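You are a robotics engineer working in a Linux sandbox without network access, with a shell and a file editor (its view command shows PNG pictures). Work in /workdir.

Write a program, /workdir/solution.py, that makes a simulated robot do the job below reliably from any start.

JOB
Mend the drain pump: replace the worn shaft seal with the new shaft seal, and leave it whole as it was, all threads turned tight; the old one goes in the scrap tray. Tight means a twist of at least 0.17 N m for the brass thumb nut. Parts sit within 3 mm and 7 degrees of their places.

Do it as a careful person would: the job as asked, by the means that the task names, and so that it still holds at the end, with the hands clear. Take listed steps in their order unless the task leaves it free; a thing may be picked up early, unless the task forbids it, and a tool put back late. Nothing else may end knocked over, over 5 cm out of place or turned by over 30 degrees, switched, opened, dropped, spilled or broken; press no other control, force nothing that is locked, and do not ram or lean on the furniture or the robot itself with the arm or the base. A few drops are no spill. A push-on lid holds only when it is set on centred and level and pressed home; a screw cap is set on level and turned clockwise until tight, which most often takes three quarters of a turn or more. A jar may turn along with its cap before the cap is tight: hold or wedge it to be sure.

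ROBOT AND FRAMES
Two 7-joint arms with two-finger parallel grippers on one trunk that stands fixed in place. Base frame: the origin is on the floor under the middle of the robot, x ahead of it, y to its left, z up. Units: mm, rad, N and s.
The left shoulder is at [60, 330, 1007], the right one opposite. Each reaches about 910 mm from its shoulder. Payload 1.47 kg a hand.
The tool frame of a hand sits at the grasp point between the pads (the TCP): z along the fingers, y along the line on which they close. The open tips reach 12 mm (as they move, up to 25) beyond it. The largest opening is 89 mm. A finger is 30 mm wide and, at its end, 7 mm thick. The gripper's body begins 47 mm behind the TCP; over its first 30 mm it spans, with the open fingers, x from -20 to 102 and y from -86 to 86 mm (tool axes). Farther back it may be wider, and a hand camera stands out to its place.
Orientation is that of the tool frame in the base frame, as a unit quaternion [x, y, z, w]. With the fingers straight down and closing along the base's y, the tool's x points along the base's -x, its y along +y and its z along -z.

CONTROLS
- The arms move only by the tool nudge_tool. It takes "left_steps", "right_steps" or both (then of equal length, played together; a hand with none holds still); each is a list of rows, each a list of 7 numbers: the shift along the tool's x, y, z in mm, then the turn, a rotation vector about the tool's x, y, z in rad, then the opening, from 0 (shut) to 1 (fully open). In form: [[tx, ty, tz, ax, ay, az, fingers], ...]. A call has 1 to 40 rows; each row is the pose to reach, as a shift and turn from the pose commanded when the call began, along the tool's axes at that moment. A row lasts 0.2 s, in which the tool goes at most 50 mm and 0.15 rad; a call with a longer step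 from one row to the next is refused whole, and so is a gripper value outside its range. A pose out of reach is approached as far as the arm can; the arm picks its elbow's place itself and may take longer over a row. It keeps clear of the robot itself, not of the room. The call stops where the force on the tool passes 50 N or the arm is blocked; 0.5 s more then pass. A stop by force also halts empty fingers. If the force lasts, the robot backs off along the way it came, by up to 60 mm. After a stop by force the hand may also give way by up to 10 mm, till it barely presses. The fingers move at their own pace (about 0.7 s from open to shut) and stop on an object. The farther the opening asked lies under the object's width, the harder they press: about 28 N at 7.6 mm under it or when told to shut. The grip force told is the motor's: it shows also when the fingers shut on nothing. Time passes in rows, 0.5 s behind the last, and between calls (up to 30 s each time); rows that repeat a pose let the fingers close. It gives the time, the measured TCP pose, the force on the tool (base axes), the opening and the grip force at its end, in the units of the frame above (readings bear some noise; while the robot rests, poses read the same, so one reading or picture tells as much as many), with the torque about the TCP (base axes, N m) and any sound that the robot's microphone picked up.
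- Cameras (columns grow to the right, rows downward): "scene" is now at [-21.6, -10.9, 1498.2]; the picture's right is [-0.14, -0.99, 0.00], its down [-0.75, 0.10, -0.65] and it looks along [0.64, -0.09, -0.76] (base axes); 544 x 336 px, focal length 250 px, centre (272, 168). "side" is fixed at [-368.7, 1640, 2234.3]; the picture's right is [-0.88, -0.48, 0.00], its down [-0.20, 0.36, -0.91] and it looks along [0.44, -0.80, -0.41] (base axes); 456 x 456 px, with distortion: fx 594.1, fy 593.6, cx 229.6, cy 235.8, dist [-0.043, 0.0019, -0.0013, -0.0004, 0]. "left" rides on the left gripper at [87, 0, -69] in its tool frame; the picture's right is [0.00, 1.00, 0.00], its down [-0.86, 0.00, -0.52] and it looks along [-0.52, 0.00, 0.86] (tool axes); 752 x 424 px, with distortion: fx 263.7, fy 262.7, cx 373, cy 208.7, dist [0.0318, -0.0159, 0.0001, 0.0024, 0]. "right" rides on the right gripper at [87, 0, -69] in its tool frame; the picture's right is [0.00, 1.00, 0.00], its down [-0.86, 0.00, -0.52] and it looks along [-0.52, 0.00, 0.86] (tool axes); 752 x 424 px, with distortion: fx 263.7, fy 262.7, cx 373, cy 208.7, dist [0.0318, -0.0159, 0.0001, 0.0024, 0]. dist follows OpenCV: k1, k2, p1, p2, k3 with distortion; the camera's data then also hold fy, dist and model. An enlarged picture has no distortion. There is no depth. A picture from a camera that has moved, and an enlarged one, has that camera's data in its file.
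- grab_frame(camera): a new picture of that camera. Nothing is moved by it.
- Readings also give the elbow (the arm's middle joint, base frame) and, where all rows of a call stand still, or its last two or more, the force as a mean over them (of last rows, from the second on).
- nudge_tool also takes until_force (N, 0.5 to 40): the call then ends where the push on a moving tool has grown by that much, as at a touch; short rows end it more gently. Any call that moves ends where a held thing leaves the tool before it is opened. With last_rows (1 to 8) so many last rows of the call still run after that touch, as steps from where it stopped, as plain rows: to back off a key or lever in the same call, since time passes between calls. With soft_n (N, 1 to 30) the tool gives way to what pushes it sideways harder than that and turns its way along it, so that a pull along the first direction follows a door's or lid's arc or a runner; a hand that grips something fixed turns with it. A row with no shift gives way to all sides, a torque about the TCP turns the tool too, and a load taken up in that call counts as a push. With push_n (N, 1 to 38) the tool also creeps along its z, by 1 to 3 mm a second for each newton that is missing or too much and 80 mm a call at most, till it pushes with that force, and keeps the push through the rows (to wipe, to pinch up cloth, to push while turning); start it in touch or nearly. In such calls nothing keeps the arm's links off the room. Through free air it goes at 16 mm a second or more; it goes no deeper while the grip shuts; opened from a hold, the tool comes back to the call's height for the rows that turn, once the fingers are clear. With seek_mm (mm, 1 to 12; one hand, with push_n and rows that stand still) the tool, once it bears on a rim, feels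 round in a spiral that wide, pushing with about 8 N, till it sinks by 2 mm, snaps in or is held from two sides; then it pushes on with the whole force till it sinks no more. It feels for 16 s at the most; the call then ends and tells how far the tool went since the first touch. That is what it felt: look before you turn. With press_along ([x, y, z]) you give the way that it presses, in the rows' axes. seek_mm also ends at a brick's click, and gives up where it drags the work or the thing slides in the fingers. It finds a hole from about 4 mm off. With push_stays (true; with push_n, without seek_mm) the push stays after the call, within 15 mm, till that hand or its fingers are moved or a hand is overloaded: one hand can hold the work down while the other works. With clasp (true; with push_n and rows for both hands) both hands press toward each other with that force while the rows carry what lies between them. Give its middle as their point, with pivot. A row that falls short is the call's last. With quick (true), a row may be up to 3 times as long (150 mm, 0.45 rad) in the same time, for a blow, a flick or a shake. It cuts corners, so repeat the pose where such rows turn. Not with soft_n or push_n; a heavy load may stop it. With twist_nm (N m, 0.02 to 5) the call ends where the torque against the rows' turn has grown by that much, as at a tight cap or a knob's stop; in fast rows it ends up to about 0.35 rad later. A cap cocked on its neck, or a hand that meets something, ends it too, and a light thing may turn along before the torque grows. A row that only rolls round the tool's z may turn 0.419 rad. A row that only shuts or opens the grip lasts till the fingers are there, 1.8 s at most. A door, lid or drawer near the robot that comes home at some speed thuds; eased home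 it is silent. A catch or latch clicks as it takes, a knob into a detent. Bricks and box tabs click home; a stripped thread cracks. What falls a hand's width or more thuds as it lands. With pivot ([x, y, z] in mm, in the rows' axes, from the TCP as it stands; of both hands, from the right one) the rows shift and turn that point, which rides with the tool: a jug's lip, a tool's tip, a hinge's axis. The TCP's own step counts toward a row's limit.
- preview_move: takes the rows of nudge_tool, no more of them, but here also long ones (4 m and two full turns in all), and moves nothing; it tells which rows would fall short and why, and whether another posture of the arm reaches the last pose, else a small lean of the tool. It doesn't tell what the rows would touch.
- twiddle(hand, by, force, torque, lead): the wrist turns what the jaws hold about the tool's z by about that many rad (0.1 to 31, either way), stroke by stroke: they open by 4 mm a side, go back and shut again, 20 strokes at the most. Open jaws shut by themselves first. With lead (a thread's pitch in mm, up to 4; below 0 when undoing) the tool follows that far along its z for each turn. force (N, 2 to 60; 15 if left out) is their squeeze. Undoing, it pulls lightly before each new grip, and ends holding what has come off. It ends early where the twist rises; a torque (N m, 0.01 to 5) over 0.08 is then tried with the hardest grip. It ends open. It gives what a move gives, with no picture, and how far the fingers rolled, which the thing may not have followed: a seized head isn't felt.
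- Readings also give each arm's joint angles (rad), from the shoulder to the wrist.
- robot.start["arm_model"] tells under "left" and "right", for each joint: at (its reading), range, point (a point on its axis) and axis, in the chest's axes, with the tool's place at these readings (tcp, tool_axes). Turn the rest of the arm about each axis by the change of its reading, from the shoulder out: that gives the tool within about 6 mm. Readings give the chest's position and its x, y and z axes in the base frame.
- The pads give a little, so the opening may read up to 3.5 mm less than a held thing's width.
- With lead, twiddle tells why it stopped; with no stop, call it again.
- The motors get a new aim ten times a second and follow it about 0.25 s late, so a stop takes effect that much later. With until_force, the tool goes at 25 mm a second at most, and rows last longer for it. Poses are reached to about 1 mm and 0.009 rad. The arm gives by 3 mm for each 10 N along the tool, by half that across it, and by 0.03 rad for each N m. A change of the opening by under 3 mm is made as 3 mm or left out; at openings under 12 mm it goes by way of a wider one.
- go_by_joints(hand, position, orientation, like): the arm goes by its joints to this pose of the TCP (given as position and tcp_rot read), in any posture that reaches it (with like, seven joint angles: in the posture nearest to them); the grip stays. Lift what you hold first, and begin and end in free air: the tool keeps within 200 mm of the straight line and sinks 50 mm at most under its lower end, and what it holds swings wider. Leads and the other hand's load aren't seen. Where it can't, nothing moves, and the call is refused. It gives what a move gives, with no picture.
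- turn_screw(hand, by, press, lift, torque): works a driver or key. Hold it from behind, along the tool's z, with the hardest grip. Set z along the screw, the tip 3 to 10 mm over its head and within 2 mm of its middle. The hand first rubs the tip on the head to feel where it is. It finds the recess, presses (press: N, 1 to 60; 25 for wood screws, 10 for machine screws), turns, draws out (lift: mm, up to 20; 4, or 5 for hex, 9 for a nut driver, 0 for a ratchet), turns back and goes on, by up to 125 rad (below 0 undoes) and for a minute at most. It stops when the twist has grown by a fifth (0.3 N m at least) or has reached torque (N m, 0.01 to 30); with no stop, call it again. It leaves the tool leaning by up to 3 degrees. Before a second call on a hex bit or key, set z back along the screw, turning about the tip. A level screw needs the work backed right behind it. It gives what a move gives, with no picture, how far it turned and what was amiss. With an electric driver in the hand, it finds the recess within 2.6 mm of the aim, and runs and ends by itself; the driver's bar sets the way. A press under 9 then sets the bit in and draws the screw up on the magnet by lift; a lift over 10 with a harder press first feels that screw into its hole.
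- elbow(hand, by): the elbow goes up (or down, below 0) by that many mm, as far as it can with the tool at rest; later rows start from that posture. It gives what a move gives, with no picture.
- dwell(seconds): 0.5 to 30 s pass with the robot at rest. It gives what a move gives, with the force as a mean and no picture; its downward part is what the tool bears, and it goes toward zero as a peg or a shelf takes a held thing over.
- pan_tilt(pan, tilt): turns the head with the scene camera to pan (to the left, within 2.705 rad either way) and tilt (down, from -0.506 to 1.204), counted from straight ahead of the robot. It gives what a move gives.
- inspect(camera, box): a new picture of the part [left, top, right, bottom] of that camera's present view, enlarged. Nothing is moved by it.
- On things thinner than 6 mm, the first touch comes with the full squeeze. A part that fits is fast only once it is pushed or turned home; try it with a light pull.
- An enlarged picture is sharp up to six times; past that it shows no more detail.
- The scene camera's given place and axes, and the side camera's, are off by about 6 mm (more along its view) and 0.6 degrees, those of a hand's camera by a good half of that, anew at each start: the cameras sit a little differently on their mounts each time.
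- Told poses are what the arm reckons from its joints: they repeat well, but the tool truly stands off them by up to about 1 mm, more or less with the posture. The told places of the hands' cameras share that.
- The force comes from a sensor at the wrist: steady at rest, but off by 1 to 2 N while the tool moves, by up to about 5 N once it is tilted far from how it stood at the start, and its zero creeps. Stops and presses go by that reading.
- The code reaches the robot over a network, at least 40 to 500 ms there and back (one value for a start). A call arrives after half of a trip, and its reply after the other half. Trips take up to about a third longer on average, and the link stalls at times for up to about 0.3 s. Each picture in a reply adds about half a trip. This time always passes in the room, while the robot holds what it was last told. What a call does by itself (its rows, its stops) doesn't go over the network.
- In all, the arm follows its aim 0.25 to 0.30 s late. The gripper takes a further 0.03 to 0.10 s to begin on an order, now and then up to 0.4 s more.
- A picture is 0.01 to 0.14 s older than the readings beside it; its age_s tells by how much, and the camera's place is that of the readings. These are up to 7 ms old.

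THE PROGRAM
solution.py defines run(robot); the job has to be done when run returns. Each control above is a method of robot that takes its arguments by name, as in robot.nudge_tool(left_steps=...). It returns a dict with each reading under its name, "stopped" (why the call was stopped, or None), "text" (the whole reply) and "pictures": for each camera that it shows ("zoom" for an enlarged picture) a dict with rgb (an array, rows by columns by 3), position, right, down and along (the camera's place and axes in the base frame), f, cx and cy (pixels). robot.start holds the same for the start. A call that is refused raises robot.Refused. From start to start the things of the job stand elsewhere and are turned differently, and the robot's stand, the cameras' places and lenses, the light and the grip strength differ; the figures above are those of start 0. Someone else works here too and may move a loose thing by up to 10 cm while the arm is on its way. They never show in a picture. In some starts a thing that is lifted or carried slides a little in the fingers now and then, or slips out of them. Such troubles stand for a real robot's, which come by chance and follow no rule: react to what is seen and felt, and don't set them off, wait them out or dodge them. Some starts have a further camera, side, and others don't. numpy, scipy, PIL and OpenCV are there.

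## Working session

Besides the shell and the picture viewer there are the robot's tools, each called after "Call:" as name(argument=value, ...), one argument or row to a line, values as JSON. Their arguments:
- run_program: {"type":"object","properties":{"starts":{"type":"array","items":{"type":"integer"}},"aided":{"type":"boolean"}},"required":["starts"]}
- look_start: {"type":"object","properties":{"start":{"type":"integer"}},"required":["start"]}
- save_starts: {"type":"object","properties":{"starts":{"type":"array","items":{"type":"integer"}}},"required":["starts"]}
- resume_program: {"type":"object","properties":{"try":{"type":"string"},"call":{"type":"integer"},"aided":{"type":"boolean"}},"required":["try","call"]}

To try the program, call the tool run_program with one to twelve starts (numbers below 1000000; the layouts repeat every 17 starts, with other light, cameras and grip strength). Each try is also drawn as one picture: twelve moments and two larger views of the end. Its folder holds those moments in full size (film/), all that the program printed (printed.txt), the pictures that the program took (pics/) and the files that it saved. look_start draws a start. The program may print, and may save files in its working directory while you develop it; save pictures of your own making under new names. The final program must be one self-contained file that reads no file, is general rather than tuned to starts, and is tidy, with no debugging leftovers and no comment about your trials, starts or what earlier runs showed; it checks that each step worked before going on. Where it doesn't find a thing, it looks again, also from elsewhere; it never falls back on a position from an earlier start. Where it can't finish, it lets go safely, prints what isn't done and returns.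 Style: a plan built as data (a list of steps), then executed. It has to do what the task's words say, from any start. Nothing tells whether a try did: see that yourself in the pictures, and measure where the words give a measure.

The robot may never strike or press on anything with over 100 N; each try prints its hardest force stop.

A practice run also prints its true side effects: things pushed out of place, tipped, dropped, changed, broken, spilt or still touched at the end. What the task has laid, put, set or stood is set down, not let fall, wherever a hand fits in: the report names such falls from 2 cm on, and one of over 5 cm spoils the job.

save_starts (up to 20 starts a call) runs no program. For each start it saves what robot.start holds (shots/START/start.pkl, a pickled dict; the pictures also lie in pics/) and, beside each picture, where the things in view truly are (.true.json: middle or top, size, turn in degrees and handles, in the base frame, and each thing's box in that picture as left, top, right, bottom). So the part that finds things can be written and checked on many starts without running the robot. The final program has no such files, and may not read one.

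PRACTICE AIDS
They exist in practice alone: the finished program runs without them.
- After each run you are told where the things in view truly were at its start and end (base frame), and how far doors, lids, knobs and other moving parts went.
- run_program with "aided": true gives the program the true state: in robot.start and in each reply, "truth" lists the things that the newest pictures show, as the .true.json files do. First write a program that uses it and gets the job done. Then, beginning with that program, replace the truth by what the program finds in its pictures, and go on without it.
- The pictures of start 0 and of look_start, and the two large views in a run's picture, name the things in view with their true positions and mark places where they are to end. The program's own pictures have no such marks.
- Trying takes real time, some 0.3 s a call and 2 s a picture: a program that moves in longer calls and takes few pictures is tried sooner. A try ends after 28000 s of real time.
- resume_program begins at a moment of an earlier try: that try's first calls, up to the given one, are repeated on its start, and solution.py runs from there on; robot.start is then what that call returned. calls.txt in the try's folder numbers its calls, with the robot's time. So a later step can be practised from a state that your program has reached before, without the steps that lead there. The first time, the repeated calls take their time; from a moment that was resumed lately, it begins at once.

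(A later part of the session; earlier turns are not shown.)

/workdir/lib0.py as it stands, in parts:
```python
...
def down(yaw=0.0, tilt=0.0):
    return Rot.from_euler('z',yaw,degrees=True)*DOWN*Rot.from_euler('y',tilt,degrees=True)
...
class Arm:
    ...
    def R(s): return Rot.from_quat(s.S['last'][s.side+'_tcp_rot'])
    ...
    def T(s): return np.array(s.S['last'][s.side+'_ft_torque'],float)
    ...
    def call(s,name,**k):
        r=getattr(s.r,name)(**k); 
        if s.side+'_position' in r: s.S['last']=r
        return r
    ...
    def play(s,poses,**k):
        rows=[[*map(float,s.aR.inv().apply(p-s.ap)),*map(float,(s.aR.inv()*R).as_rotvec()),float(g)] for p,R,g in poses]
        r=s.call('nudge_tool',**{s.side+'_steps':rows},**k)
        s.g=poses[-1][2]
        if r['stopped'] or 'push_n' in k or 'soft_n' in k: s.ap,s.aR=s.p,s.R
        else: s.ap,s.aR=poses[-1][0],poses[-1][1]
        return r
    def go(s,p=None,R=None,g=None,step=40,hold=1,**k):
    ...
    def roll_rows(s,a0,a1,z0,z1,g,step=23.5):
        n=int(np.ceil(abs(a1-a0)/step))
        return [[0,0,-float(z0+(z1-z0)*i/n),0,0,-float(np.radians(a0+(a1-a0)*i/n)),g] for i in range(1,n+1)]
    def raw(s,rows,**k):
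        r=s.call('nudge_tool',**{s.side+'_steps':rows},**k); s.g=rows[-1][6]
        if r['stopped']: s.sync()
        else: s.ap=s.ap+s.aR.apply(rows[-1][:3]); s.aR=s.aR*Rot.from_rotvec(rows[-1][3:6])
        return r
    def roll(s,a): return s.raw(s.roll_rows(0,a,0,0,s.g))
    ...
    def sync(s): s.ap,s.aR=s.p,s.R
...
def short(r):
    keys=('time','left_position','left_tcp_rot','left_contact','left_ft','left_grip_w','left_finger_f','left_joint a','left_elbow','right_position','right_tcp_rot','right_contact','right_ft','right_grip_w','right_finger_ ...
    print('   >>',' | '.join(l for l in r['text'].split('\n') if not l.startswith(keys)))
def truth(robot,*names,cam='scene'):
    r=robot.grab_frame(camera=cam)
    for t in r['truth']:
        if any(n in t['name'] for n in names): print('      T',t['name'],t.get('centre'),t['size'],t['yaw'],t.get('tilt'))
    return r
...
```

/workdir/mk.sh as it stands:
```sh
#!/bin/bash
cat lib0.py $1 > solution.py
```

```bash
cd /workdir && cut -c1-260 runs/013_start0/printed.txt | grep -v "joints allow a turn about the tool's z of: [^|]*$" | head -60
```

```text
grip t 425.4 p [704.2 -85.  771.3] e [   0.2   12.  -159. ] F [ 0.34 -0.36  0.26] T [0.06 0.03 0.  ] w 25.3 ff 28.1 j7 -0.164 
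grip t 445.3 p [545.2 -45.1 769.4] e [  -0.1   -0.2 -179.9] F [-0.45 -0.09 -0.16] T [ 0.03 -0.05 -0.01] w 25.6 ff 28.0 j7 1.187 
new shaft first t 451.8 p [662.4  30.8 853.6] e [  -0.1   -0.2 -179.9] F [-0.1  0.  -0.1] T [-0.05 -0.05 -0.01] w 25.6 ff 27.9 j7 0.867 stopped in row 9 (left hand): the force on the tool changed by as much as was asked; the commanded pose now li
   >> left joints allow a turn about the tool's z of: [3.84, -2.094] | stopped in row 9 (left hand): the force on the tool changed by as much as was asked; the commanded pose now lies on the row's line, as far along as the tool got
seek 5 t 457.1 p [661.3  31.1 853.2] e [   0.     0.3 -179.7] F [-1.87  0.47  4.49] T [-0.04 -0.11 -0.01] w 25.6 ff 27.7 j7 0.881 stopped in row 10 (left hand): it sank and bears again, or is held from two sides; the commanded pose is now t
   >> left joints allow a turn about the tool's z of: [4.014, -2.094] | the left tool went since the first touch: [-1.1, 0.3, -0.4] | stopped in row 10 (left hand): it sank and bears again, or is held from two sides; the commanded pose is now the measured one
push 10 t 459.8 p [661.7  30.9 852.3] e [   0.1    0.5 -179.7] F [-3.68  2.32  8.98] T [ 0.04 -0.01  0.  ] w 25.6 ff 28.3 j7 0.881 
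push 15 t 462.4 p [662.2  30.7 845.4] e [   0.     0.3 -179.7] F [-5.57  3.41 12.  ] T [0.09 0.02 0.  ] w 25.6 ff 28.1 j7 0.885 
push 20 t 465.0 p [662.1  30.6 829.2] e [   0.     0.3 -179.7] F [-6.07  4.34 14.57] T [0.12 0.12 0.  ] w 25.6 ff 28.0 j7 0.892 
push 30 t 467.6 p [662.3  30.6 817.2] e [  -0.1    0.5 -179.7] F [-10.31   6.99  23.66] T [-0.11  0.21  0.17] w 25.6 ff 28.1 j7 0.897 
open t 469.7 p [662.3  30.7 817.2] e [  -0.1    0.5 -179.7] F [-0.35 -0.21 -0.14] T [ 0.01 -0.03  0.  ] w 38.1 ff 0.1 j7 0.899 
      T new shaft seal [663.0, 30.0, 796.0] [26.0, 26.0, 16.0] -112.0 0
      T pump motor [663.0, 31.0, 792.0] [156.0, 156.0, 104.0] -90.0 0
grip t 477.2 p [563.6 188.9 770.1] e [   0.     0.6 -179.7] F [-0.05 -0.65  4.53] T [0.19 0.01 0.03] w 41.9 ff 27.6 j7 0.979 
plate first t 484.4 p [661.7  32.2 849.2] e [   0.     0.6 -179.7] F [-0.8  0.7 -0.5] T [-0.03 -0.03  0.  ] w 41.9 ff 27.4 j7 0.88 stopped in row 11 (left hand): the force on the tool changed by as much as was asked; the commanded pose now l
   >> left joints allow a turn about the tool's z of: [4.014, -2.094] | stopped in row 11 (left hand): the force on the tool changed by as much as was asked; the commanded pose now lies on the row's line, as far along as the tool got
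seek 5 t 490.2 p [660.4  34.5 818.1] e [  -0.1    0.3 -179.7] F [-1.08  1.09  1.4 ] T [ 0.03 -0.01  0.01] w 41.9 ff 28.1 j7 0.895 stopped in row 10 (left hand): it sank and bears again, or is held from two sides; the commanded pose is now t
   >> left joints allow a turn about the tool's z of: [4.014, -2.094] | the left tool went since the first touch: [-1.5, 2.5, -31.4] | stopped in row 10 (left hand): it sank and bears again, or is held from two sides; the commanded pose is now the measured one
push 10 t 492.8 p [660.5  34.5 817.9] e [   0.     0.3 -179.5] F [-3.98  2.78  8.48] T [0.34 0.24 0.12] w 41.9 ff 27.6 j7 0.895 
open t 494.5 p [660.4  34.5 817.8] e [   0.     0.3 -179.7] F [-0.31 -0.1  -0.08] T [-0.02 -0.05  0.  ] w 54.4 ff 0.1 j7 0.895 
      T back plate [660.0, 34.0, 798.0] [92.0, 92.0, 20.0] -89.0 0
      T pump motor [660.0, 35.0, 792.0] [156.0, 156.0, 104.0] -91.0 0
grip t 503.4 p [576.2 294.8 761.9] e [   0.     0.2 -179.8] F [-2.44  0.06  7.72] T [0.04 0.14 0.03] w 56.0 ff 27.6 j7 0.773 
impeller first t 509.1 p [661.9  30.9 859. ] e [   0.     0.2 -179.8] F [-0.5 -0.2 -0.1] T [ 0.02 -0.06 -0.01] w 56.0 ff 27.2 j7 0.864 stopped in row 2 (left hand): the force on the tool changed by as much as was asked; the commanded pose now li
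   >> left joints allow a turn about the tool's z of: [3.84, -2.094] | stopped in row 2 (left hand): the force on the tool changed by as much as was asked; the commanded pose now lies on the row's line, as far along as the tool got
seek 5 t 521.1 p [662.1  35.3 853.1] e [  0.3  -0.2 180. ] F [-0.42 -0.42  4.07] T [-0.02 -0.02  0.  ] w 56.0 ff 27.3 j7 0.857 stopped in row 10 (left hand): it sank and bears again, or is held from two sides; the commanded pose is now t
   >> left joints allow a turn about the tool's z of: [3.84, -2.094] | the left tool went since the first touch: [-0.2, 4.5, -5.9] | stopped in row 10 (left hand): it sank and bears again, or is held from two sides; the commanded pose is now the measured one
push 10 t 523.8 p [661.9  34.9 850. ] e [  0.3  -0.1 179.9] F [-3.88  2.03  8.08] T [0.06 0.07 0.  ] w 56.0 ff 27.6 j7 0.86 
push 20 t 526.4 p [661.7  34.7 829.8] e [  0.1   0.1 179.9] F [-5.76  3.55 11.82] T [0.26 0.12 0.  ] w 56.0 ff 27.3 j7 0.871 
push 30 t 529.0 p [665.1  34.5 816.1] e [   0.2    0.5 -179.9] F [-5.9   5.11 23.44] T [0.4  0.2  0.01] w 55.7 ff 27.0 j7 0.876 
open t 531.1 p [665.1  34.6 816.1] e [   0.1    0.3 -180. ] F [-0.36 -0.27 -0.29] T [ 0.   -0.02  0.  ] w 67.5 ff 0.2 j7 0.878 
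      T impeller [661.0, 35.0, 818.0] [56.0, 56.0, 20.0] -91.0 0
      T impeller cap [636.0, 159.0, 746.0] [18.0, 18.0, 13.0] -90.0 0
      T pump motor [660.0, 35.0, 792.0] [156.0, 156.0, 104.0] -91.0 0
grip t 537.9 p [634.3 142.7 853.3] e [  2.2   1.5 179.1] F [-0.79 -0.66  6.26] T [ 0.07 -0.04  0.  ] w 7.2 ff 28.0 j7 0.838 
cap first t 543.7 p [662.3  31.  850. ] e [  2.2   1.4 179.1] F [-0.5 -0.3 -0.3] T [ 0.03 -0.08  0.01] w 0.0 ff 21.5 j7 0.867 
   >> left joints allow a turn about the tool's z of: [3.84, -2.269] | stops so far: 1, the hardest at 59 N
push 5 t 546.3 p [663.9  30.7 826.5] e [  2.2   1.4 179.2] F [-0.27 -0.24 -0.38] T [ 0.01 -0.01 -0.01] w 0.0 ff 21.9 j7 0.876 
   >> left joints allow a turn about the tool's z of: [4.014, -2.094] | stops so far: 1, the hardest at 59 N
push 10 t 549.0 p [663.8  28.5 782.8] e [  2.2   1.4 179.2] F [-0.25 -0.21 -0.41] T [ 0.   -0.04  0.  ] w 0.0 ff 22.1 j7 0.89 
   >> left joints allow a turn about the tool's z of: [4.014, -2.094] | stops so far: 1, the hardest at 59 N
push 20 t 551.6 p [664.8  27.5 764.8] e [  2.1   1.  179.1] F [-5.79  4.01 11.93] T [ 0.23  0.48 -0.06] w 0.0 ff 21.6 j7 0.885 
   >> left joints allow a turn about the tool's z of: [4.014, -2.094] | stops so far: 1, the hardest at 59 N
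push 30 t 554.2 p [665.   27.3 764.7] e [  2.1   0.7 179. ] F [-14.    10.13  28.51] T [ 0.33  0.74 -0.09] w 0.0 ff 21.4 j7 0.876 
   >> left joints allow a turn about the tool's z of: [4.014, -2.094] | stops so far: 1, the hardest at 59 N
open t 555.9 p [664.8  25.4 765. ] e [  2.1   0.8 178.9] F [-1.28 -0.7   3.04] T [ 0.01 -0.01  0.02] w 12.0 ff 0.0 j7 0.878 
      T pump motor [631.0, 144.0, 792.0] [156.0, 156.0, 104.0] -102.0 0
grip t 563.4 p [697.6 268.8 833.1] e [  2.3   2.3 179.1] F [ 0.1   0.19 -1.91] T [-0.04 -0.11  0.01] w 0.0 ff 22.0 j7 0.576 
cover first t 572.7 p [657.8  32.4 858.2] e [  2.2   1.6 179.1] F [-0.3 -0.2 -0.4] T [ 0.02 -0.04  0.  ] w 0.0 ff 21.9 j7 0.88 
   >> left joints allow a turn about the tool's z of: [4.014, -2.269] | stops so far: 1, the hardest at 59 N
push 5 t 575.3 p [658.1  31.2 834.4] e [  2.2   1.6 179.1] F [-0.31 -0.24 -0.49] T [-0.01 -0.08  0.  ] w 0.0 ff 22.1 j7 0.89 
   >> left joints allow a turn about the tool's z of: [4.014, -2.094] | stops so far: 1, the hardest at 59 N
push 10 t 578.0 p [659.1  29.2 790.7] e [  2.2   1.6 179. ] F [-0.31 -0.29 -0.53] T [ 0.01 -0.05  0.  ] w 0.0 ff 22.0 j7 0.904 
   >> left joints allow a turn about the tool's z of: [4.014, -2.094] | stops so far: 1, the hardest at 59 N
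open t 579.2 p [659.1  29.3 790.7] e [  2.2   1.6 179.1] F [-0.48 -0.14 -0.58] T [ 0.03 -0.08  0.01] w 12.0 ff 0.0 j7 0.904 
      T pump cover [691.0, 436.0, 760.0] [116.0, 135.0, 60.0] -134.0 0
      T pump motor [656.0, 277.0, 792.0] [156.0, 156.0, 104.0] -69.0 0
grip t 587.5 p [495.3 161.  767.9] e [  2.2   1.6 179.1] F [-0.43 -0.16 -0.64] T [ 0.06 -0.07  0.  ] w 24.8 ff 27.7 j7 1.11 
nut on t 596.5 p [639.8  84.6 859. ] e [ -1.6  -2.9 -40.7] F [-0.4 -0.1 -1. ] T [ 0.01 -0.06  0.01] w 24.8 ff 27.8 j7 3.063 
      T brass thumb nut [502.0, 277.0, 748.0] [25.0, 25.0, 16.0] -65.0 0
```

View /workdir/runs/013_start0/film.png

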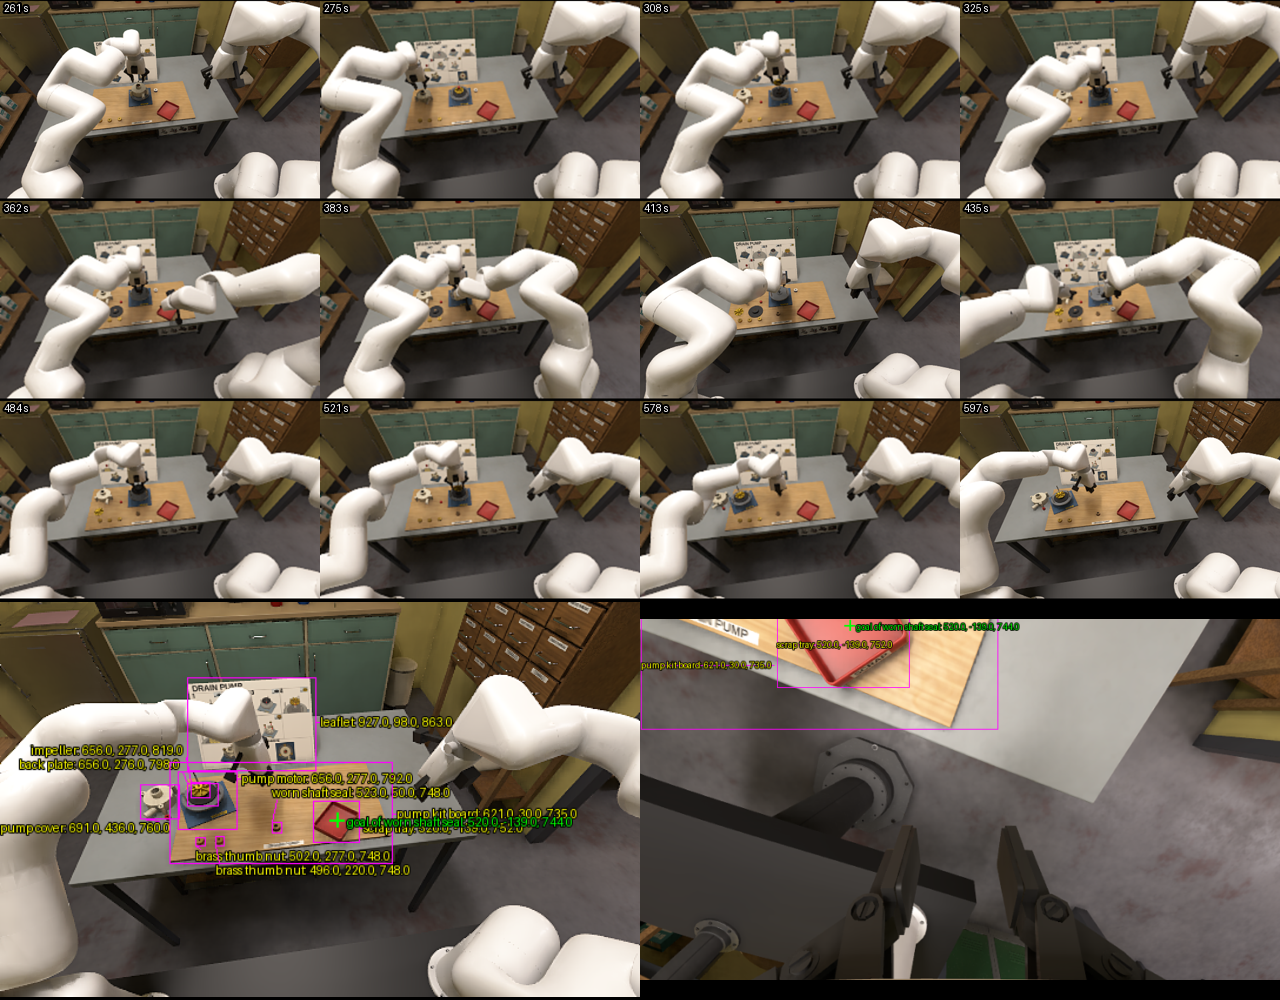

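```bash
cd /workdir && for f in runs/013_start0/pics/*left.json; do echo $f $(python3 -c "
import json,sys
d=json.load(open('$f')); print(d.get('position'))"); done; awk '$1>=203' runs/013_start0/calls.txt | tr '\n' ';' | sed 's/nudge_tool//g' | cut -c1-1800; ls runs/013_start0/film
```

```text
runs/013_start0/pics/275_left.json [749.7, 30.4, 927.2]
runs/013_start0/pics/289_left.json [748.7, 33.8, 941.8]
runs/013_start0/pics/305_left.json [750.7, 34.8, 923.7]
runs/013_start0/pics/321_left.json [751.2, 28.2, 877.7]
runs/013_start0/pics/335_left.json [745.6, 30.2, 923.1]
runs/013_start0/pics/345_left.json [574.1, 144.0, 924.4]
203 415.2 s ;204 418.4 s ;205 421.0 s ;206 422.7 s ;207 424.1 s ;208 425.4 s ;209 426.5 s ;210 428.1 s ;211 429.7 s ;212 430.7 s ;213 432.5 s ;214 433.7 s ;215 435.2 s ;216 437.8 s ;217 440.0 s ;218 441.7 s ;219 443.7 s ;220 445.3 s ;221 446.8 s ;222 448.4 s ;223 449.4 s ;224 451.8 s ;225 457.1 s ;226 459.8 s ;227 462.4 s ;228 465.0 s ;229 467.6 s ;230 469.7 s ;231 471.0 s ;232 471.0 s grab_frame;233 472.9 s ;234 474.1 s ;235 475.8 s ;236 477.2 s ;237 478.7 s ;238 480.5 s ;239 481.6 s ;240 484.4 s ;241 490.2 s ;242 492.8 s ;243 494.5 s ;244 495.7 s ;245 495.8 s grab_frame;246 498.1 s ;247 499.5 s ;248 501.5 s ;249 503.4 s ;250 504.8 s ;251 507.0 s ;252 508.1 s ;253 509.1 s ;254 521.1 s ;255 523.8 s ;256 526.4 s ;257 529.0 s ;258 531.1 s ;259 532.3 s ;260 532.4 s grab_frame;261 534.1 s ;262 535.1 s ;263 536.3 s ;264 537.9 s ;265 539.2 s ;266 540.8 s ;267 541.9 s ;268 543.7 s ;269 546.3 s ;270 549.0 s ;271 551.6 s ;272 554.2 s ;273 555.9 s ;274 557.1 s ;275 557.2 s grab_frame;276 559.6 s ;277 560.6 s ;278 561.8 s ;279 563.4 s ;280 564.8 s ;281 567.2 s ;282 568.3 s ;283 572.7 s ;284 575.3 s ;285 578.0 s ;286 579.2 s ;287 580.4 s ;288 580.5 s grab_frame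;289 582.6 s ;290 583.8 s ;291 585.9 s ;292 587.5 s ;293 588.9 s ;294 590.8 s ;295 593.1 s ;296 594.1 s ;297 596.5 s ;298 596.6 s grab_frame;
00_261s.png
01_275s.png
02_308s.png
03_325s.png
04_362s.png
05_383s.png
06_413s.png
07_435s.png
08_484s.png
09_521s.png
10_578s.png
11_597s.png
```

```bash
cd /workdir && cat > e3.py <<'EOF'
LOG=open('log.txt','w')
def log(*a): print(*a,file=LOG,flush=True)
def mv(A,p,R=None,g=None,**k):
    p=np.array(p,float)
    for i in range(3):
        r=A.go(p,R,g,**k)
        if r['stopped'] or np.linalg.norm(A.p-p)<1.8: return
        log('   resync',A.p-p); A.sync()
def pick(A,xy,z,op,Q=None):
    mv(A,[*xy,max(A.ap[2],z+50)],Q,g=op/88.8); mv(A,[*xy,z+20]); A.go([*xy,z],step=15,until_force=8); A.go(g=0,hold=2); log('grip',A.p,A.w,A.F)
def ease(L,zero,force,zmin,gain=0.35):
    for k in range(30):
        F=L.F-zero
        log('   ease',L.S['last']['time'],'cmd',L.ap,'p',L.p,'F',F,'T',L.T,L.w,[l for l in L.S['last']['text'].split('\n') if 'sound' in l or 'heard' in l])
        if F[2]>force-1 or L.p[2]<zmin: break
        L.go(L.ap+[*np.clip(gain*F[:2],-1.5,1.5),-min(4,max(1,(force-F[2])/1.6))],hold=2)
def insert(robot,L,P,ztop,zseat,force,name):
    mv(L,[*L.ap[:2],ztop+12]); mv(L,[*P,ztop+12]); L.go([*P,ztop+2],hold=2); zero=L.F
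    r=L.go([*P,zseat-4],step=3,until_force=3,hold=0); log(name,'first',L.p,L.F-zero)
    if r['stopped']: L.ap=np.array([*P,L.p[2]])
    ease(L,zero,force,zseat-4)
    L.go(L.p+[0,0,-1],hold=2); log('unloaded',L.p,L.F)
    L.go(g=(L.w+12)/88.8,hold=1); log('open',L.p,L.F); mv(L,[*L.ap[:2],900]); truth(robot,name,'motor',cam='left')
def run(robot):
    S={'last':robot.start}
    L=Arm(robot,'left',S); R=Arm(robot,'right',S)
    P=np.array([662.5,30.6]); D=down(180)
    L.go([500,200,950])
    N=np.array([709,-82.0]); Q=down(21-180,12); off=-Q.apply([0,0,25])
    R.go([650,-150,950],down(-90),g=0.5); R.go(R=Q); R.go(np.array([*N,800])+off); R.go(np.array([*N,747.5])+off,step=20); R.go(g=0,hold=1)
    R.go(R.ap+[0,0,40]); R.go(np.array([600,-130,790])+off); R.go(np.array([545,-45,790])+off); R.go(np.array([545,-45,752])+off); R.go(np.array([545,-45,744])+off,step=1.5,until_force=2,hold=0); R.go(g=0.5); R.go(R.ap+[0,0,100]); R.go([400,-330,1000])
    pick(L,(545,-45),770,45,D)
    insert(robot,L,P,841+30,788+30,20,'new shaft')
    pick(L,(563,190),773,58); insert(robot,L,P,841+33,821,6,'plate')
    pick(L,(575,295),763.5,70); insert(robot,L,P,841+23.5,831.5,18,'impeller')
    pick(L,(636,159),766.5,31); insert(robot,L,P,841+26.5,854.5,20,'cap')
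    pick(L,(696,270),807,49); insert(robot,L,P,844+67,861,6,'cover')
    pick(L,(496,161),767.5,37); xy=P+(-23,50)
    mv(L,[*L.ap[:2],885]); mv(L,[*xy,885]); L.roll(np.degrees(2.85-L.j7)); L.go([*xy,874]); L.go([*xy,858],step=2,until_force=2,hold=0); log('nut on',L.p,L.F,L.j7); truth(robot,'nut',cam='left')
EOF
./mk.sh e3.py
```

```text
(no output)
```

Call:
resume_program(
  try="011_start0",
  call=202,
  aided=true,
)

```text
start 0: the program ran to its end; ended at 587 s after 119 calls; force stops 0; side effects: pump nut2 is still touched; picture: runs/014_start0/film.png
truly, at the start (base frame, mm): new shaft seal middle [709.0, -82.0, 748.0], turned -113.0 degrees; back plate middle [665.0, 30.0, 798.0], turned -90.0 degrees; pump cover middle [661.0, 30.0, 824.0], turned -90.0 degrees; brass thumb nut middle [720.0, 30.0, 840.0], turned -90.0 degrees; brass thumb nut middle [642.0, 80.0, 840.0], turned -90.0 degrees; brass thumb nut middle [642.0, -20.0, 840.0], turned -90.0 degrees; scrap tray top [519.0, -139.0, 744.0], turned -40.0 degrees; scrap tray middle [519.0, -139.0, 752.0], turned -40.0 degrees; pump kit board middle [620.0, 30.0, 735.0], turned -90.0 degrees; pump motor middle [665.0, 30.0, 792.0], turned -90.0 degrees
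truly, at the end (base frame, mm): back plate middle [663.0, 31.0, 798.0], turned -90.0 degrees; impeller middle [662.0, 31.0, 818.0], turned -90.0 degrees; pump cover middle [658.0, 31.0, 824.0], turned -90.0 degrees; impeller cap middle [662.0, 31.0, 835.0], turned -90.0 degrees; brass thumb nut middle [502.0, 277.0, 748.0], turned -65.0 degrees; brass thumb nut middle [639.0, 81.0, 846.0], turned -6.0 degrees; brass thumb nut middle [496.0, 219.0, 748.0], turned -107.0 degrees; worn shaft seal middle [523.0, 50.0, 748.0], turned -90.0 degrees; scrap tray top [519.0, -139.0, 744.0], turned -40.0 degrees; pump motor middle [662.0, 31.0, 792.0], turned -90.0 degrees; pump kit board middle [620.0, 30.0, 735.0], turned -90.0 degrees; scrap tray middle [519.0, -139.0, 752.0], turned -40.0 degrees; leaflet middle [927.0, 98.0, 863.0], turned -91.0 degrees
      T new shaft seal [663.0, 31.0, 796.0] [26.0, 26.0, 16.0] -113.0 0
      T pump motor [662.0, 31.0, 792.0] [156.0, 156.0, 104.0] -90.0 0
      T back plate [663.0, 31.0, 798.0] [92.0, 92.0, 20.0] -90.0 0
      T pump motor [662.0, 31.0, 792.0] [156.0, 156.0, 104.0] -90.0 0
      T impeller [663.0, 31.0, 818.0] [56.0, 56.0, 20.0] -90.0 0
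      T impeller cap [636.0, 159.0, 746.0] [18.0, 18.0, 13.0] -90.0 0
      T pump motor [662.0, 31.0, 792.0] [156.0, 156.0, 104.0] -90.0 0
      T impeller cap [663.0, 31.0, 835.0] [18.0, 18.0, 13.0] -90.0 0
      T pump motor [663.0, 31.0, 792.0] [156.0, 156.0, 104.0] -90.0 0
      T pump cover [658.0, 30.0, 824.0] [116.0, 135.0, 60.0] -90.0 0
      T pump motor [663.0, 31.0, 792.0] [156.0, 156.0, 104.0] -90.0 0
      T brass thumb nut [502.0, 277.0, 748.0] [25.0, 25.0, 16.0] -65.0 0
      T brass thumb nut [639.0, 81.0, 846.0] [25.0, 25.0, 16.0] -6.0 0
      T brass thumb nut [496.0, 219.0, 748.0] [25.0, 25.0, 16.0] -107.0 0
```

```bash
cd /workdir && cat runs/014_start0/log.txt | sed 's/  */ /g' | cut -c1-150; tail -2 runs/014_start0/calls.txt
```

```text
grip [545.4 -45.8 769.5] 25.6 [-0.25 -0.08 -0.2 ]
new shaft first [662.7 30.9 853.6] [ 0.02 -0.17 0.46]
 ease 451.5 cmd [662.5 30.6 853.6] p [662.7 30.9 853.6] F [ 0.02 -0.17 0.46] T [-0.03 -0.06 -0.01] 25.6 []
 ease 452.7 cmd [662.51 30.54 849.6 ] p [662.7 30.9 853.5] F [-2.27 1.47 5.98] T [ 0.05 -0.02 -0.02] 25.6 []
 ease 453.9 cmd [661.71 31.06 845.6 ] p [662.6 31. 853.5] F [-1.94 2.12 11.03] T [ 0.06 0.01 -0.01] 25.6 []
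 ease 455.2 cmd [661.03 31.8 841.6 ] p [662.1 30.9 850.6] F [-1.52 1.66 12.17] T [ 0.01 -0.01 0.01] 25.6 []
 ease 456.4 cmd [660.5 32.38 837.6 ] p [661.8 30.9 846.5] F [-1.79 1.24 12.26] T [ 0.05 -0.03 0. ] 25.6 []
 ease 457.6 cmd [659.88 32.81 833.6 ] p [661.6 31.1 843.5] F [ 0.19 0.8 12.22] T [-0.03 -0.07 0. ] 25.6 []
 ease 458.9 cmd [659.94 33.09 829.6 ] p [661.6 30.9 839.9] F [ 0.54 -0.32 12.31] T [ 0.01 -0.08 -0.01] 25.6 []
 ease 460.1 cmd [660.13 32.98 825.6 ] p [661.4 31. 836.1] F [ 0.46 -0.76 12.27] T [ 0.01 -0.14 0. ] 25.6 []
 ease 461.4 cmd [660.29 32.71 821.6 ] p [662. 30.9 830.7] F [-1.29 0.76 12.17] T [0.02 0. 0. ] 25.6 []
 ease 462.6 cmd [659.84 32.98 817.6 ] p [661.7 31.1 827.1] F [-0.37 -0.5 12.35] T [ 0. -0.05 -0.01] 25.6 []
 ease 463.8 cmd [659.71 32.81 813.6 ] p [661.7 31.1 823.4] F [-0.41 0.48 12.2 ] T [ 0.03 -0.05 0. ] 25.6 []
 ease 465.1 cmd [659.57 32.97 809.6 ] p [661.7 31.1 819.3] F [-0.3 -0.6 12.23] T [ 0.03 -0.03 -0.02] 25.6 []
 ease 466.3 cmd [659.46 32.76 805.6 ] p [661.6 30.9 817.4] F [-1.32 1.28 14.82] T [ 0.11 -0.03 -0.01] 25.6 []
 ease 467.5 cmd [659. 33.21 802.36] p [661.5 30.9 817.3] F [-0.43 0.33 19.09] T [ 0.06 -0.04 -0.02] 25.6 []
unloaded [661.7 30.8 817.4] [-0.84 0.51 2.21]
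open [661.9 30.9 816.4] [-0.35 -0.03 0.24]
grip [562.6 189.4 773.6] 41.9 [-0.45 -0.23 0.19]
plate first [662.5 30.3 822.1] [ 0.02 -0.07 0.03]
 ease 487.2 cmd [662.5 30.6 822.1] p [662.5 30.3 822.1] F [ 0.02 -0.07 0.03] T [ 0.01 -0.04 0. ] 41.9 []
 ease 488.5 cmd [662.51 30.58 818.37] p [662.8 30.7 821.2] F [-1.37 1.18 4.28] T [ 0.21 -0.09 0.02] 41.9 []
 ease 489.7 cmd [662.03 30.99 817.29] p [662.5 30.5 821.2] F [0.62 0.46 4.98] T [-0.15 0.05 -0.02] 41.9 []
 ease 490.9 cmd [662.24 31.15 816.29] p [662.7 30.6 821.1] F [-1.27 0.18 6.29] T [ 0.22 -0.04 0.02] 41.9 []
unloaded [662.8 30.6 821.1] [-0.45 0.21 0.86]
open [662.7 30.7 819.7] [-0.31 -0.08 -0.22]
grip [574.1 294.9 763.3] 55.7 [-0.37 -0.03 -0.18]
impeller first [663. 30.8 856.8] [ 0.69 -0.73 -0.01]
 ease 508.4 cmd [662.5 30.6 856.8] p [663. 30.8 856.8] F [ 0.69 -0.73 -0.01] T [ 0. -0.06 0. ] 55.7 []
 ease 509.6 cmd [662.74 30.34 852.8 ] p [663. 30.8 856.8] F [-1.62 1.1 4.79] T [0.04 0. 0. ] 55.7 []
 ease 510.9 cmd [662.17 30.73 848.8 ] p [662.8 30.9 855. ] F [-0.62 1.34 7.85] T [ 0.04 -0.01 0. ] 55.7 []
 ease 512.1 cmd [661.96 31.2 844.8 ] p [662.5 30.7 852.4] F [-0.91 1.11 9.53] T [ 0.05 -0.03 0. ] 55.7 []
 ease 513.4 cmd [661.64 31.59 840.8 ] p [662.5 30.7 848.2] F [-0.72 0.61 9.7 ] T [ 0.04 -0.05 0. ] 55.7 []
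 ease 514.6 cmd [661.39 31.8 836.8 ] p [662.6 31. 844.1] F [-0.79 0.27 9.67] T [ 0.02 -0.02 0. ] 55.7 []
 ease 515.8 cmd [661.11 31.9 832.8 ] p [662.3 31.2 840.5] F [ 0.44 -0.18 9.53] T [-0.02 -0.1 0. ] 55.7 []
 ease 517.0 cmd [661.26 31.83 828.8 ] p [662.6 30.9 836.5] F [-0.96 0.29 9.69] T [ 0. -0.06 0. ] 55.7 []
 ease 518.3 cmd [660.93 31.93 824.8 ] p [662.3 31.1 832.8] F [ 0.74 -0.54 9.64] T [-0.05 -0.08 0. ] 55.7 []
 ease 519.5 cmd [661.19 31.74 820.8 ] p [662.5 30.8 831.4] F [-2.07 0.9 13.28] T [ 0.09 -0.01 0.01] 55.7 []
 ease 520.8 cmd [660.46 32.06 817.85] p [662.5 30.8 831.4] F [-1.53 1.13 17.38] T [ 0.16 0. -0.01] 55.7 []
unloaded [662.6 30.8 831.4] [-1.43 0.36 2.02]
open [662.4 30.9 830.9] [-0.61 -0.07 0.13]
grip [636. 159.2 767.2] 17.9 [-0.38 -0.08 -0.21]
cap first [662.7 31. 857. ] [-0.21 -0.2 0.56]
 ease 537.3 cmd [662.5 30.6 857. ] p [662.7 31. 857. ] F [-0.21 -0.2 0.56] T [ 0.02 -0.06 0. ] 17.9 []
 ease 538.5 cmd [662.43 30.53 853. ] p [663.1 30.7 856.8] F [-1.31 0.86 5.56] T [ 0.05 0.02 -0.01] 17.9 []
 ease 539.7 cmd [661.97 30.83 849. ] p [662.9 30.6 856.7] F [-1.97 2.3 10.92] T [ 0.06 -0.01 0. ] 17.9 []
 ease 541.0 cmd [661.28 31.64 845. ] p [662.4 31. 855.7] F [-1.27 1.75 14.87] T [0.04 0.04 0.02] 17.9 ['heard: snap']
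 ease 542.2 cmd [660.83 32.25 841.79] p [662.4 31. 855.6] F [-1.64 2.03 18.42] T [0.1 0.05 0. ] 17.9 []
 ease 543.4 cmd [660.26 32.96 840.79] p [662.4 31.1 855.4] F [-1.53 0.72 19.24] T [0.08 0.04 0. ] 17.9 []
unloaded [662.7 30.9 855.4] [-0.55 0.46 2.15]
open [662.8 30.9 854.5] [-0.34 -0.04 0.01]
grip [696. 270.5 806.6] 33.9 [-0.39 -0.02 -0.22]
 resync [ 1.4 2.5 -0.1]
 resync [1.3 2.4 0. ]
cover first [662.4 30.4 860.8] [ 0.18 -0.04 1.73]
 ease 565.6 cmd [662.5 30.6 860.8] p [662.4 30.4 860.8] F [ 0.18 -0.04 1.73] T [ 0.05 -0.03 -0.02] 33.9 []
 ease 566.8 cmd [662.56 30.59 858.13] p [662.4 30.4 860.8] F [-0.44 0.48 4.48] T [ 0.03 -0.02 -0.01] 33.9 []
 ease 568.0 cmd [662.41 30.75 857.13] p [662.4 30.3 860.8] F [-0.78 0.8 5.91] T [0.09 0.03 0. ] 33.9 []
unloaded [662.4 30.3 860.8] [-0.25 -0.03 1.82]
open [662.2 30.4 859.9] [-0.39 -0.16 -0.21]
grip [495.3 160.1 766.7] 24.8 [-0.48 -0.04 -0.48]
nut on [639.4 80.5 864.4] [-0.1 0. -0.3] 2.838
320 586.4 s nudge_tool
321 586.5 s grab_frame
```

```bash
cd /workdir && sed -n '1,/^def run/p' e3.py | head -n -1 > e4.py && cat >> e4.py <<'EOF'
OP,SH=34/88.8,16/88.8
def extra(L): return [l for l in L.S['last']['text'].split('\n') if 'heard' in l or 'stopped' in l]
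def st(L,tag): log(tag,L.S['last']['time'],'cmd',L.ap,'p',L.p,'F',L.F,'T',L.T,'w',L.w,'ff',L.S['last']['left_finger_force'],'j7',L.j7,extra(L))
def run(robot):
    S={'last':robot.start}
    L=Arm(robot,'left',S); P=np.array([662.5,30.6])
    L.go(L.ap-[0,0,2],hold=2); st(L,'press')
    r=truth(robot,'nut',cam='left')
    done=False
    for k in range(9):
        rows=[]
        if k:
            dz=-0.9
            rows+=[[0,0,0,0,0,0,OP],[0,0,-dz,0,0,0,OP]]+L.roll_rows(0,330,dz,dz,OP)+[[0,0,-dz,0,0,-np.radians(330),SH]]
            L.raw(rows)
        rows=L.roll_rows(0,-330,0,0,SH); rows+=[rows[-1]]*2
        r=L.raw(rows,twist_nm=0.12); st(L,'stroke %d'%k)
        if r['stopped']: break
    t=robot.grab_frame(camera='left')['truth']; log([(a['centre'],a['yaw'],a['foot_top_z']) for a in t if 'nut' in a['name']])
    if L.j7<-1:
        L.go(g=OP); L.roll(200); L.go(g=SH)
    for k in range(16):
        L.raw([[0,0,0,0,0,0.04,0]]*3); st(L,'tight %d'%k)
        if k%3==2:
            t=robot.grab_frame(camera='left')['truth']; log([(a['centre'],a['yaw']) for a in t if ('nut' in a['name'] and a['centre'][2]>800) or 'motor' in a['name']])
        if abs(L.T[2])>0.7: break
    L.go(g=OP); st(L,'open'); mv(L,L.ap+[0,0,40])
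    t=robot.grab_frame(camera='left')['truth']; log([(a['centre'],a['yaw']) for a in t if ('nut' in a['name'] and a['centre'][2]>800) or 'motor' in a['name']])
EOF
./mk.sh e4.py
```

```text
(no output)
```

Call:
resume_program(
  try="014_start0",
  call=321,
  aided=true,
)

```text
start 0: the program ran to its end; ended at 682 s after 43 calls; force stops 0; side effects: none; picture: runs/015_start0/film.png
truly, at the start (base frame, mm): new shaft seal middle [709.0, -82.0, 748.0], turned -113.0 degrees; back plate middle [665.0, 30.0, 798.0], turned -90.0 degrees; pump cover middle [661.0, 30.0, 824.0], turned -90.0 degrees; brass thumb nut middle [720.0, 30.0, 840.0], turned -90.0 degrees; brass thumb nut middle [642.0, 80.0, 840.0], turned -90.0 degrees; brass thumb nut middle [642.0, -20.0, 840.0], turned -90.0 degrees; scrap tray top [519.0, -139.0, 744.0], turned -40.0 degrees; scrap tray middle [519.0, -139.0, 752.0], turned -40.0 degrees; pump kit board middle [620.0, 30.0, 735.0], turned -90.0 degrees; pump motor middle [665.0, 30.0, 792.0], turned -90.0 degrees
truly, at the end (base frame, mm): back plate middle [663.0, 31.0, 798.0], turned -90.0 degrees; impeller middle [662.0, 31.0, 818.0], turned -90.0 degrees; pump cover middle [658.0, 31.0, 825.0], turned -90.0 degrees; impeller cap middle [662.0, 31.0, 835.0], turned -90.0 degrees; brass thumb nut middle [502.0, 277.0, 748.0], turned -65.0 degrees; brass thumb nut middle [639.0, 81.0, 840.0], turned -85.0 degrees; brass thumb nut middle [496.0, 219.0, 748.0], turned -107.0 degrees; worn shaft seal middle [523.0, 49.0, 748.0], turned -90.0 degrees; scrap tray top [519.0, -139.0, 744.0], turned -40.0 degrees; pump motor middle [662.0, 31.0, 792.0], turned -90.0 degrees; pump kit board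 middle [620.0, 30.0, 735.0], turned -90.0 degrees; scrap tray middle [519.0, -139.0, 752.0], turned -40.0 degrees; leaflet middle [927.0, 98.0, 863.0], turned -91.0 degrees
      T brass thumb nut [502.0, 277.0, 748.0] [25.0, 25.0, 16.0] -65.0 0
      T brass thumb nut [639.0, 81.0, 846.0] [25.0, 25.0, 16.0] -6.0 0
      T brass thumb nut [496.0, 219.0, 748.0] [25.0, 25.0, 16.0] -107.0 0
```

```bash
cd /workdir && cat runs/015_start0/log.txt | sed 's/  */ /g' | cut -c1-260
```

```text
press 587.8 cmd [639.2 80.6 862.4] p [639.2 80.6 864.4] F [-1.16 0.57 2.68] T [ 0.03 -0.02 0. ] w 24.8 ff 28.1 j7 2.838 []
stroke 0 592.8 cmd [639.2 80.6 862.4] p [639.5 80.7 863.5] F [ 2.45 -0.18 0.76] T [ 0.04 -0.06 0.01] w 24.8 ff 28.2 j7 -2.896 []
stroke 1 602.7 cmd [639.2 80.6 861.5] p [639. 80.8 860.9] F [-0.16 0.35 -0.87] T [ 0. -0.08 -0.02] w 24.8 ff 22.5 j7 -2.887 []
stroke 2 612.7 cmd [639.2 80.6 860.6] p [639.1 80.9 861.2] F [ 0. -0.56 0.05] T [-0.01 -0.07 -0.02] w 24.8 ff 22.1 j7 -2.892 []
stroke 3 624.2 cmd [639.2 80.6 859.7] p [639.1 80.8 858.9] F [-0.21 0.04 -1.03] T [ 0. -0.03 -0.02] w 24.8 ff 27.8 j7 -2.89 []
stroke 4 634.0 cmd [639.19 80.6 858.8 ] p [639.4 80.8 859.5] F [-0.27 0.02 1.94] T [ 0.05 -0.04 0.01] w 24.8 ff 22.0 j7 -2.892 []
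stroke 5 644.9 cmd [639.19 80.61 857.9 ] p [639.2 80.8 857.4] F [-0.26 -0.14 -0.92] T [ 0.02 -0.06 -0.01] w 24.8 ff 27.0 j7 -2.883 []
stroke 6 652.9 cmd [638.5 80.2 857.7] p [638.5 80.2 857.7] F [-0.5 0.4 -1. ] T [ 0.01 -0.05 -0.18] w 24.0 ff 27.5 j7 -1.173 ['stopped in row 12 (left hand): the torque grew by the amount asked; the commanded pose is now the measured one']
[([502.0, 277.0, 748.0], -65.0, [740.0, 756.0]), ([639.0, 81.0, 840.0], -49.0, [832.0, 848.0]), ([496.0, 219.0, 748.0], -107.0, [740.0, 756.0])]
tight 0 660.7 cmd [638.5 80.2 857.7] p [638.6 79.9 857.2] F [-0.41 -0.06 1.88] T [ 0.1 -0.07 0.08] w 24.8 ff 27.8 j7 2.274 []
tight 1 662.0 cmd [638.5 80.2 857.7] p [638.6 79.9 857.2] F [-0.22 -0.31 -0.04] T [-0.01 -0.02 0.09] w 24.8 ff 27.7 j7 2.231 []
tight 2 663.2 cmd [638.5 80.2 857.7] p [638.5 80. 857.2] F [-0.48 -0.23 -0.48] T [ 0.01 -0.04 0.09] w 24.8 ff 27.3 j7 2.19 []
[([639.0, 81.0, 840.0], -56.0), ([662.0, 31.0, 792.0], -90.0)]
tight 3 664.6 cmd [638.5 80.2 857.7] p [638.5 80. 857.2] F [-0.59 -0.26 -0.62] T [ 0.09 -0.07 0.1 ] w 24.8 ff 27.5 j7 2.154 []
tight 4 665.8 cmd [638.5 80.2 857.7] p [638.5 80. 857.2] F [-0.64 -0.07 -0.66] T [ 0.03 -0.03 0.11] w 24.8 ff 27.3 j7 2.112 []
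tight 5 667.0 cmd [638.5 80.2 857.7] p [638.4 80. 857.2] F [-0.76 -0.08 -0.63] T [-0.01 -0.08 0.1 ] w 24.8 ff 27.4 j7 2.073 []
[([639.0, 81.0, 840.0], -63.0), ([662.0, 31.0, 792.0], -90.0)]
tight 6 668.4 cmd [638.5 80.2 857.7] p [638.4 80. 857.2] F [-0.79 -0.03 -0.75] T [ 0. -0.04 0.1 ] w 24.8 ff 27.6 j7 2.032 []
tight 7 669.6 cmd [638.5 80.2 857.7] p [638.4 80. 857.2] F [-0.7 -0.08 -0.7 ] T [ 0.02 -0.04 0.11] w 24.8 ff 27.7 j7 1.995 []
tight 8 670.9 cmd [638.5 80.2 857.7] p [638.3 80.1 857.2] F [-0.79 0.1 -0.78] T [ 0.02 -0.11 0.13] w 24.8 ff 27.5 j7 1.955 []
[([639.0, 81.0, 840.0], -70.0), ([662.0, 31.0, 792.0], -90.0)]
tight 9 672.2 cmd [638.5 80.2 857.7] p [638.3 80.1 857.2] F [-0.77 0.07 -0.61] T [-0.02 -0.09 0.11] w 24.8 ff 28.0 j7 1.913 []
tight 10 673.4 cmd [638.5 80.2 857.7] p [638.3 80.1 857.2] F [-0.72 -0.01 -0.88] T [-0.02 -0.02 0.11] w 24.8 ff 27.6 j7 1.876 []
tight 11 674.7 cmd [638.5 80.2 857.7] p [638.2 80.1 857.1] F [-0.56 0.09 -0.71] T [ 0. -0.04 0.12] w 24.8 ff 28.0 j7 1.834 []
[([639.0, 81.0, 840.0], -77.0), ([662.0, 31.0, 792.0], -90.0)]
tight 12 676.0 cmd [638.5 80.2 857.7] p [638.2 80.2 857.1] F [-0.55 0.03 -0.8 ] T [-0.01 -0.05 0.12] w 24.8 ff 27.9 j7 1.796 []
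tight 13 677.2 cmd [638.5 80.2 857.7] p [638.2 80.2 857.1] F [-0.71 0.07 -0.93] T [-0.01 -0.07 0.12] w 24.8 ff 27.6 j7 1.756 []
tight 14 678.5 cmd [638.5 80.2 857.7] p [638.2 80.2 857.1] F [-0.71 -0.13 -0.83] T [ 0.02 -0.08 0.13] w 24.8 ff 28.3 j7 1.712 []
[([639.0, 81.0, 840.0], -84.0), ([662.0, 31.0, 792.0], -90.0)]
tight 15 679.8 cmd [638.5 80.2 857.7] p [638.1 80.3 857.1] F [-0.7 -0.1 -0.76] T [-0.01 -0.03 0.13] w 24.8 ff 27.1 j7 1.677 []
open 681.1 cmd [638.5 80.2 857.7] p [638.1 80.2 857.1] F [-0.48 -0.06 -0.73] T [ 0. -0.04 0. ] w 33.6 ff 0.1 j7 1.677 []
[([639.0, 81.0, 840.0], -85.0), ([662.0, 31.0, 792.0], -90.0)]
```

```bash
cd /workdir && tail -1 runs/015_start0/calls.txt; sed -n '1,/^def run/p' e4.py | head -n -1 > e5.py && cat >> e5.py <<'EOF'
def tr(robot):
    t=robot.grab_frame(camera='left')['truth']; log('      ',[(a['centre'],a['yaw'],a['tilt']) for a in t if ('nut' in a['name'] and a['centre'][2]>800) or 'motor' in a['name'] or 'cover' in a['name']])
def run(robot):
    S={'last':robot.start}
    L=Arm(robot,'left',S); P=np.array([662.5,30.6])
    mv(L,[639.2,80.8,858.5],step=15)
    for thr in (0.1,0.15,0.2,0.25,0.3,0.4,0.5,0.7):
        L.go(g=OP); L.roll(np.degrees(1.5-L.j7)+0.01); L.go(g=0,hold=2); st(L,'grip')
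        for k in range(2):
            r=L.raw([[0,0,0,0,0,0.02*i,0] for i in range(1,41)],twist_nm=thr); st(L,'thr %.2f'%thr)
            if r['stopped']: break
        tr(robot)
        if 'crack' in r['text']: break
    L.go(g=OP); r=L.call('twiddle',hand='left',by=1.0,force=30,torque=0.25,lead=1.0); short(r); L.sync(); st(L,'twiddle'); tr(robot)
EOF
./mk.sh e5.py
```

```text
364 682.2 s grab_frame
```

Call:
resume_program(
  try="015_start0",
  call=364,
  aided=true,
)

```text
start 0: the program ran to its end; ended at 810 s after 47 calls; force stops 0; side effects: none; picture: runs/016_start0/film.png
truly, at the start (base frame, mm): new shaft seal middle [709.0, -82.0, 748.0], turned -113.0 degrees; back plate middle [665.0, 30.0, 798.0], turned -90.0 degrees; pump cover middle [661.0, 30.0, 824.0], turned -90.0 degrees; brass thumb nut middle [720.0, 30.0, 840.0], turned -90.0 degrees; brass thumb nut middle [642.0, 80.0, 840.0], turned -90.0 degrees; brass thumb nut middle [642.0, -20.0, 840.0], turned -90.0 degrees; scrap tray top [519.0, -139.0, 744.0], turned -40.0 degrees; scrap tray middle [519.0, -139.0, 752.0], turned -40.0 degrees; pump kit board middle [620.0, 30.0, 735.0], turned -90.0 degrees; pump motor middle [665.0, 30.0, 792.0], turned -90.0 degrees
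truly, at the end (base frame, mm): impeller middle [662.0, 31.0, 818.0], turned -90.0 degrees; pump cover middle [657.0, 32.0, 826.0], turned -90.0 degrees; impeller cap middle [662.0, 31.0, 835.0], turned -90.0 degrees; brass thumb nut middle [502.0, 277.0, 748.0], turned -65.0 degrees; brass thumb nut middle [639.0, 81.0, 840.0], turned -128.0 degrees; brass thumb nut middle [496.0, 220.0, 748.0], turned -107.0 degrees; worn shaft seal middle [523.0, 50.0, 748.0], turned -90.0 degrees; scrap tray top [519.0, -139.0, 744.0], turned -40.0 degrees; pump motor middle [662.0, 31.0, 792.0], turned -90.0 degrees; pump kit board middle [620.0, 30.0, 735.0], turned -90.0 degrees; scrap tray middle [519.0, -139.0, 752.0], turned -40.0 degrees; leaflet middle [927.0, 98.0, 863.0], turned -91.0 degrees; valve kit board middle [905.0, 254.0, 551.0], turned -90.0 degrees
   >> fingers rolled: 0.262 | strokes: 2 | stopped: the twist at the wrist rose to the torque asked for
```

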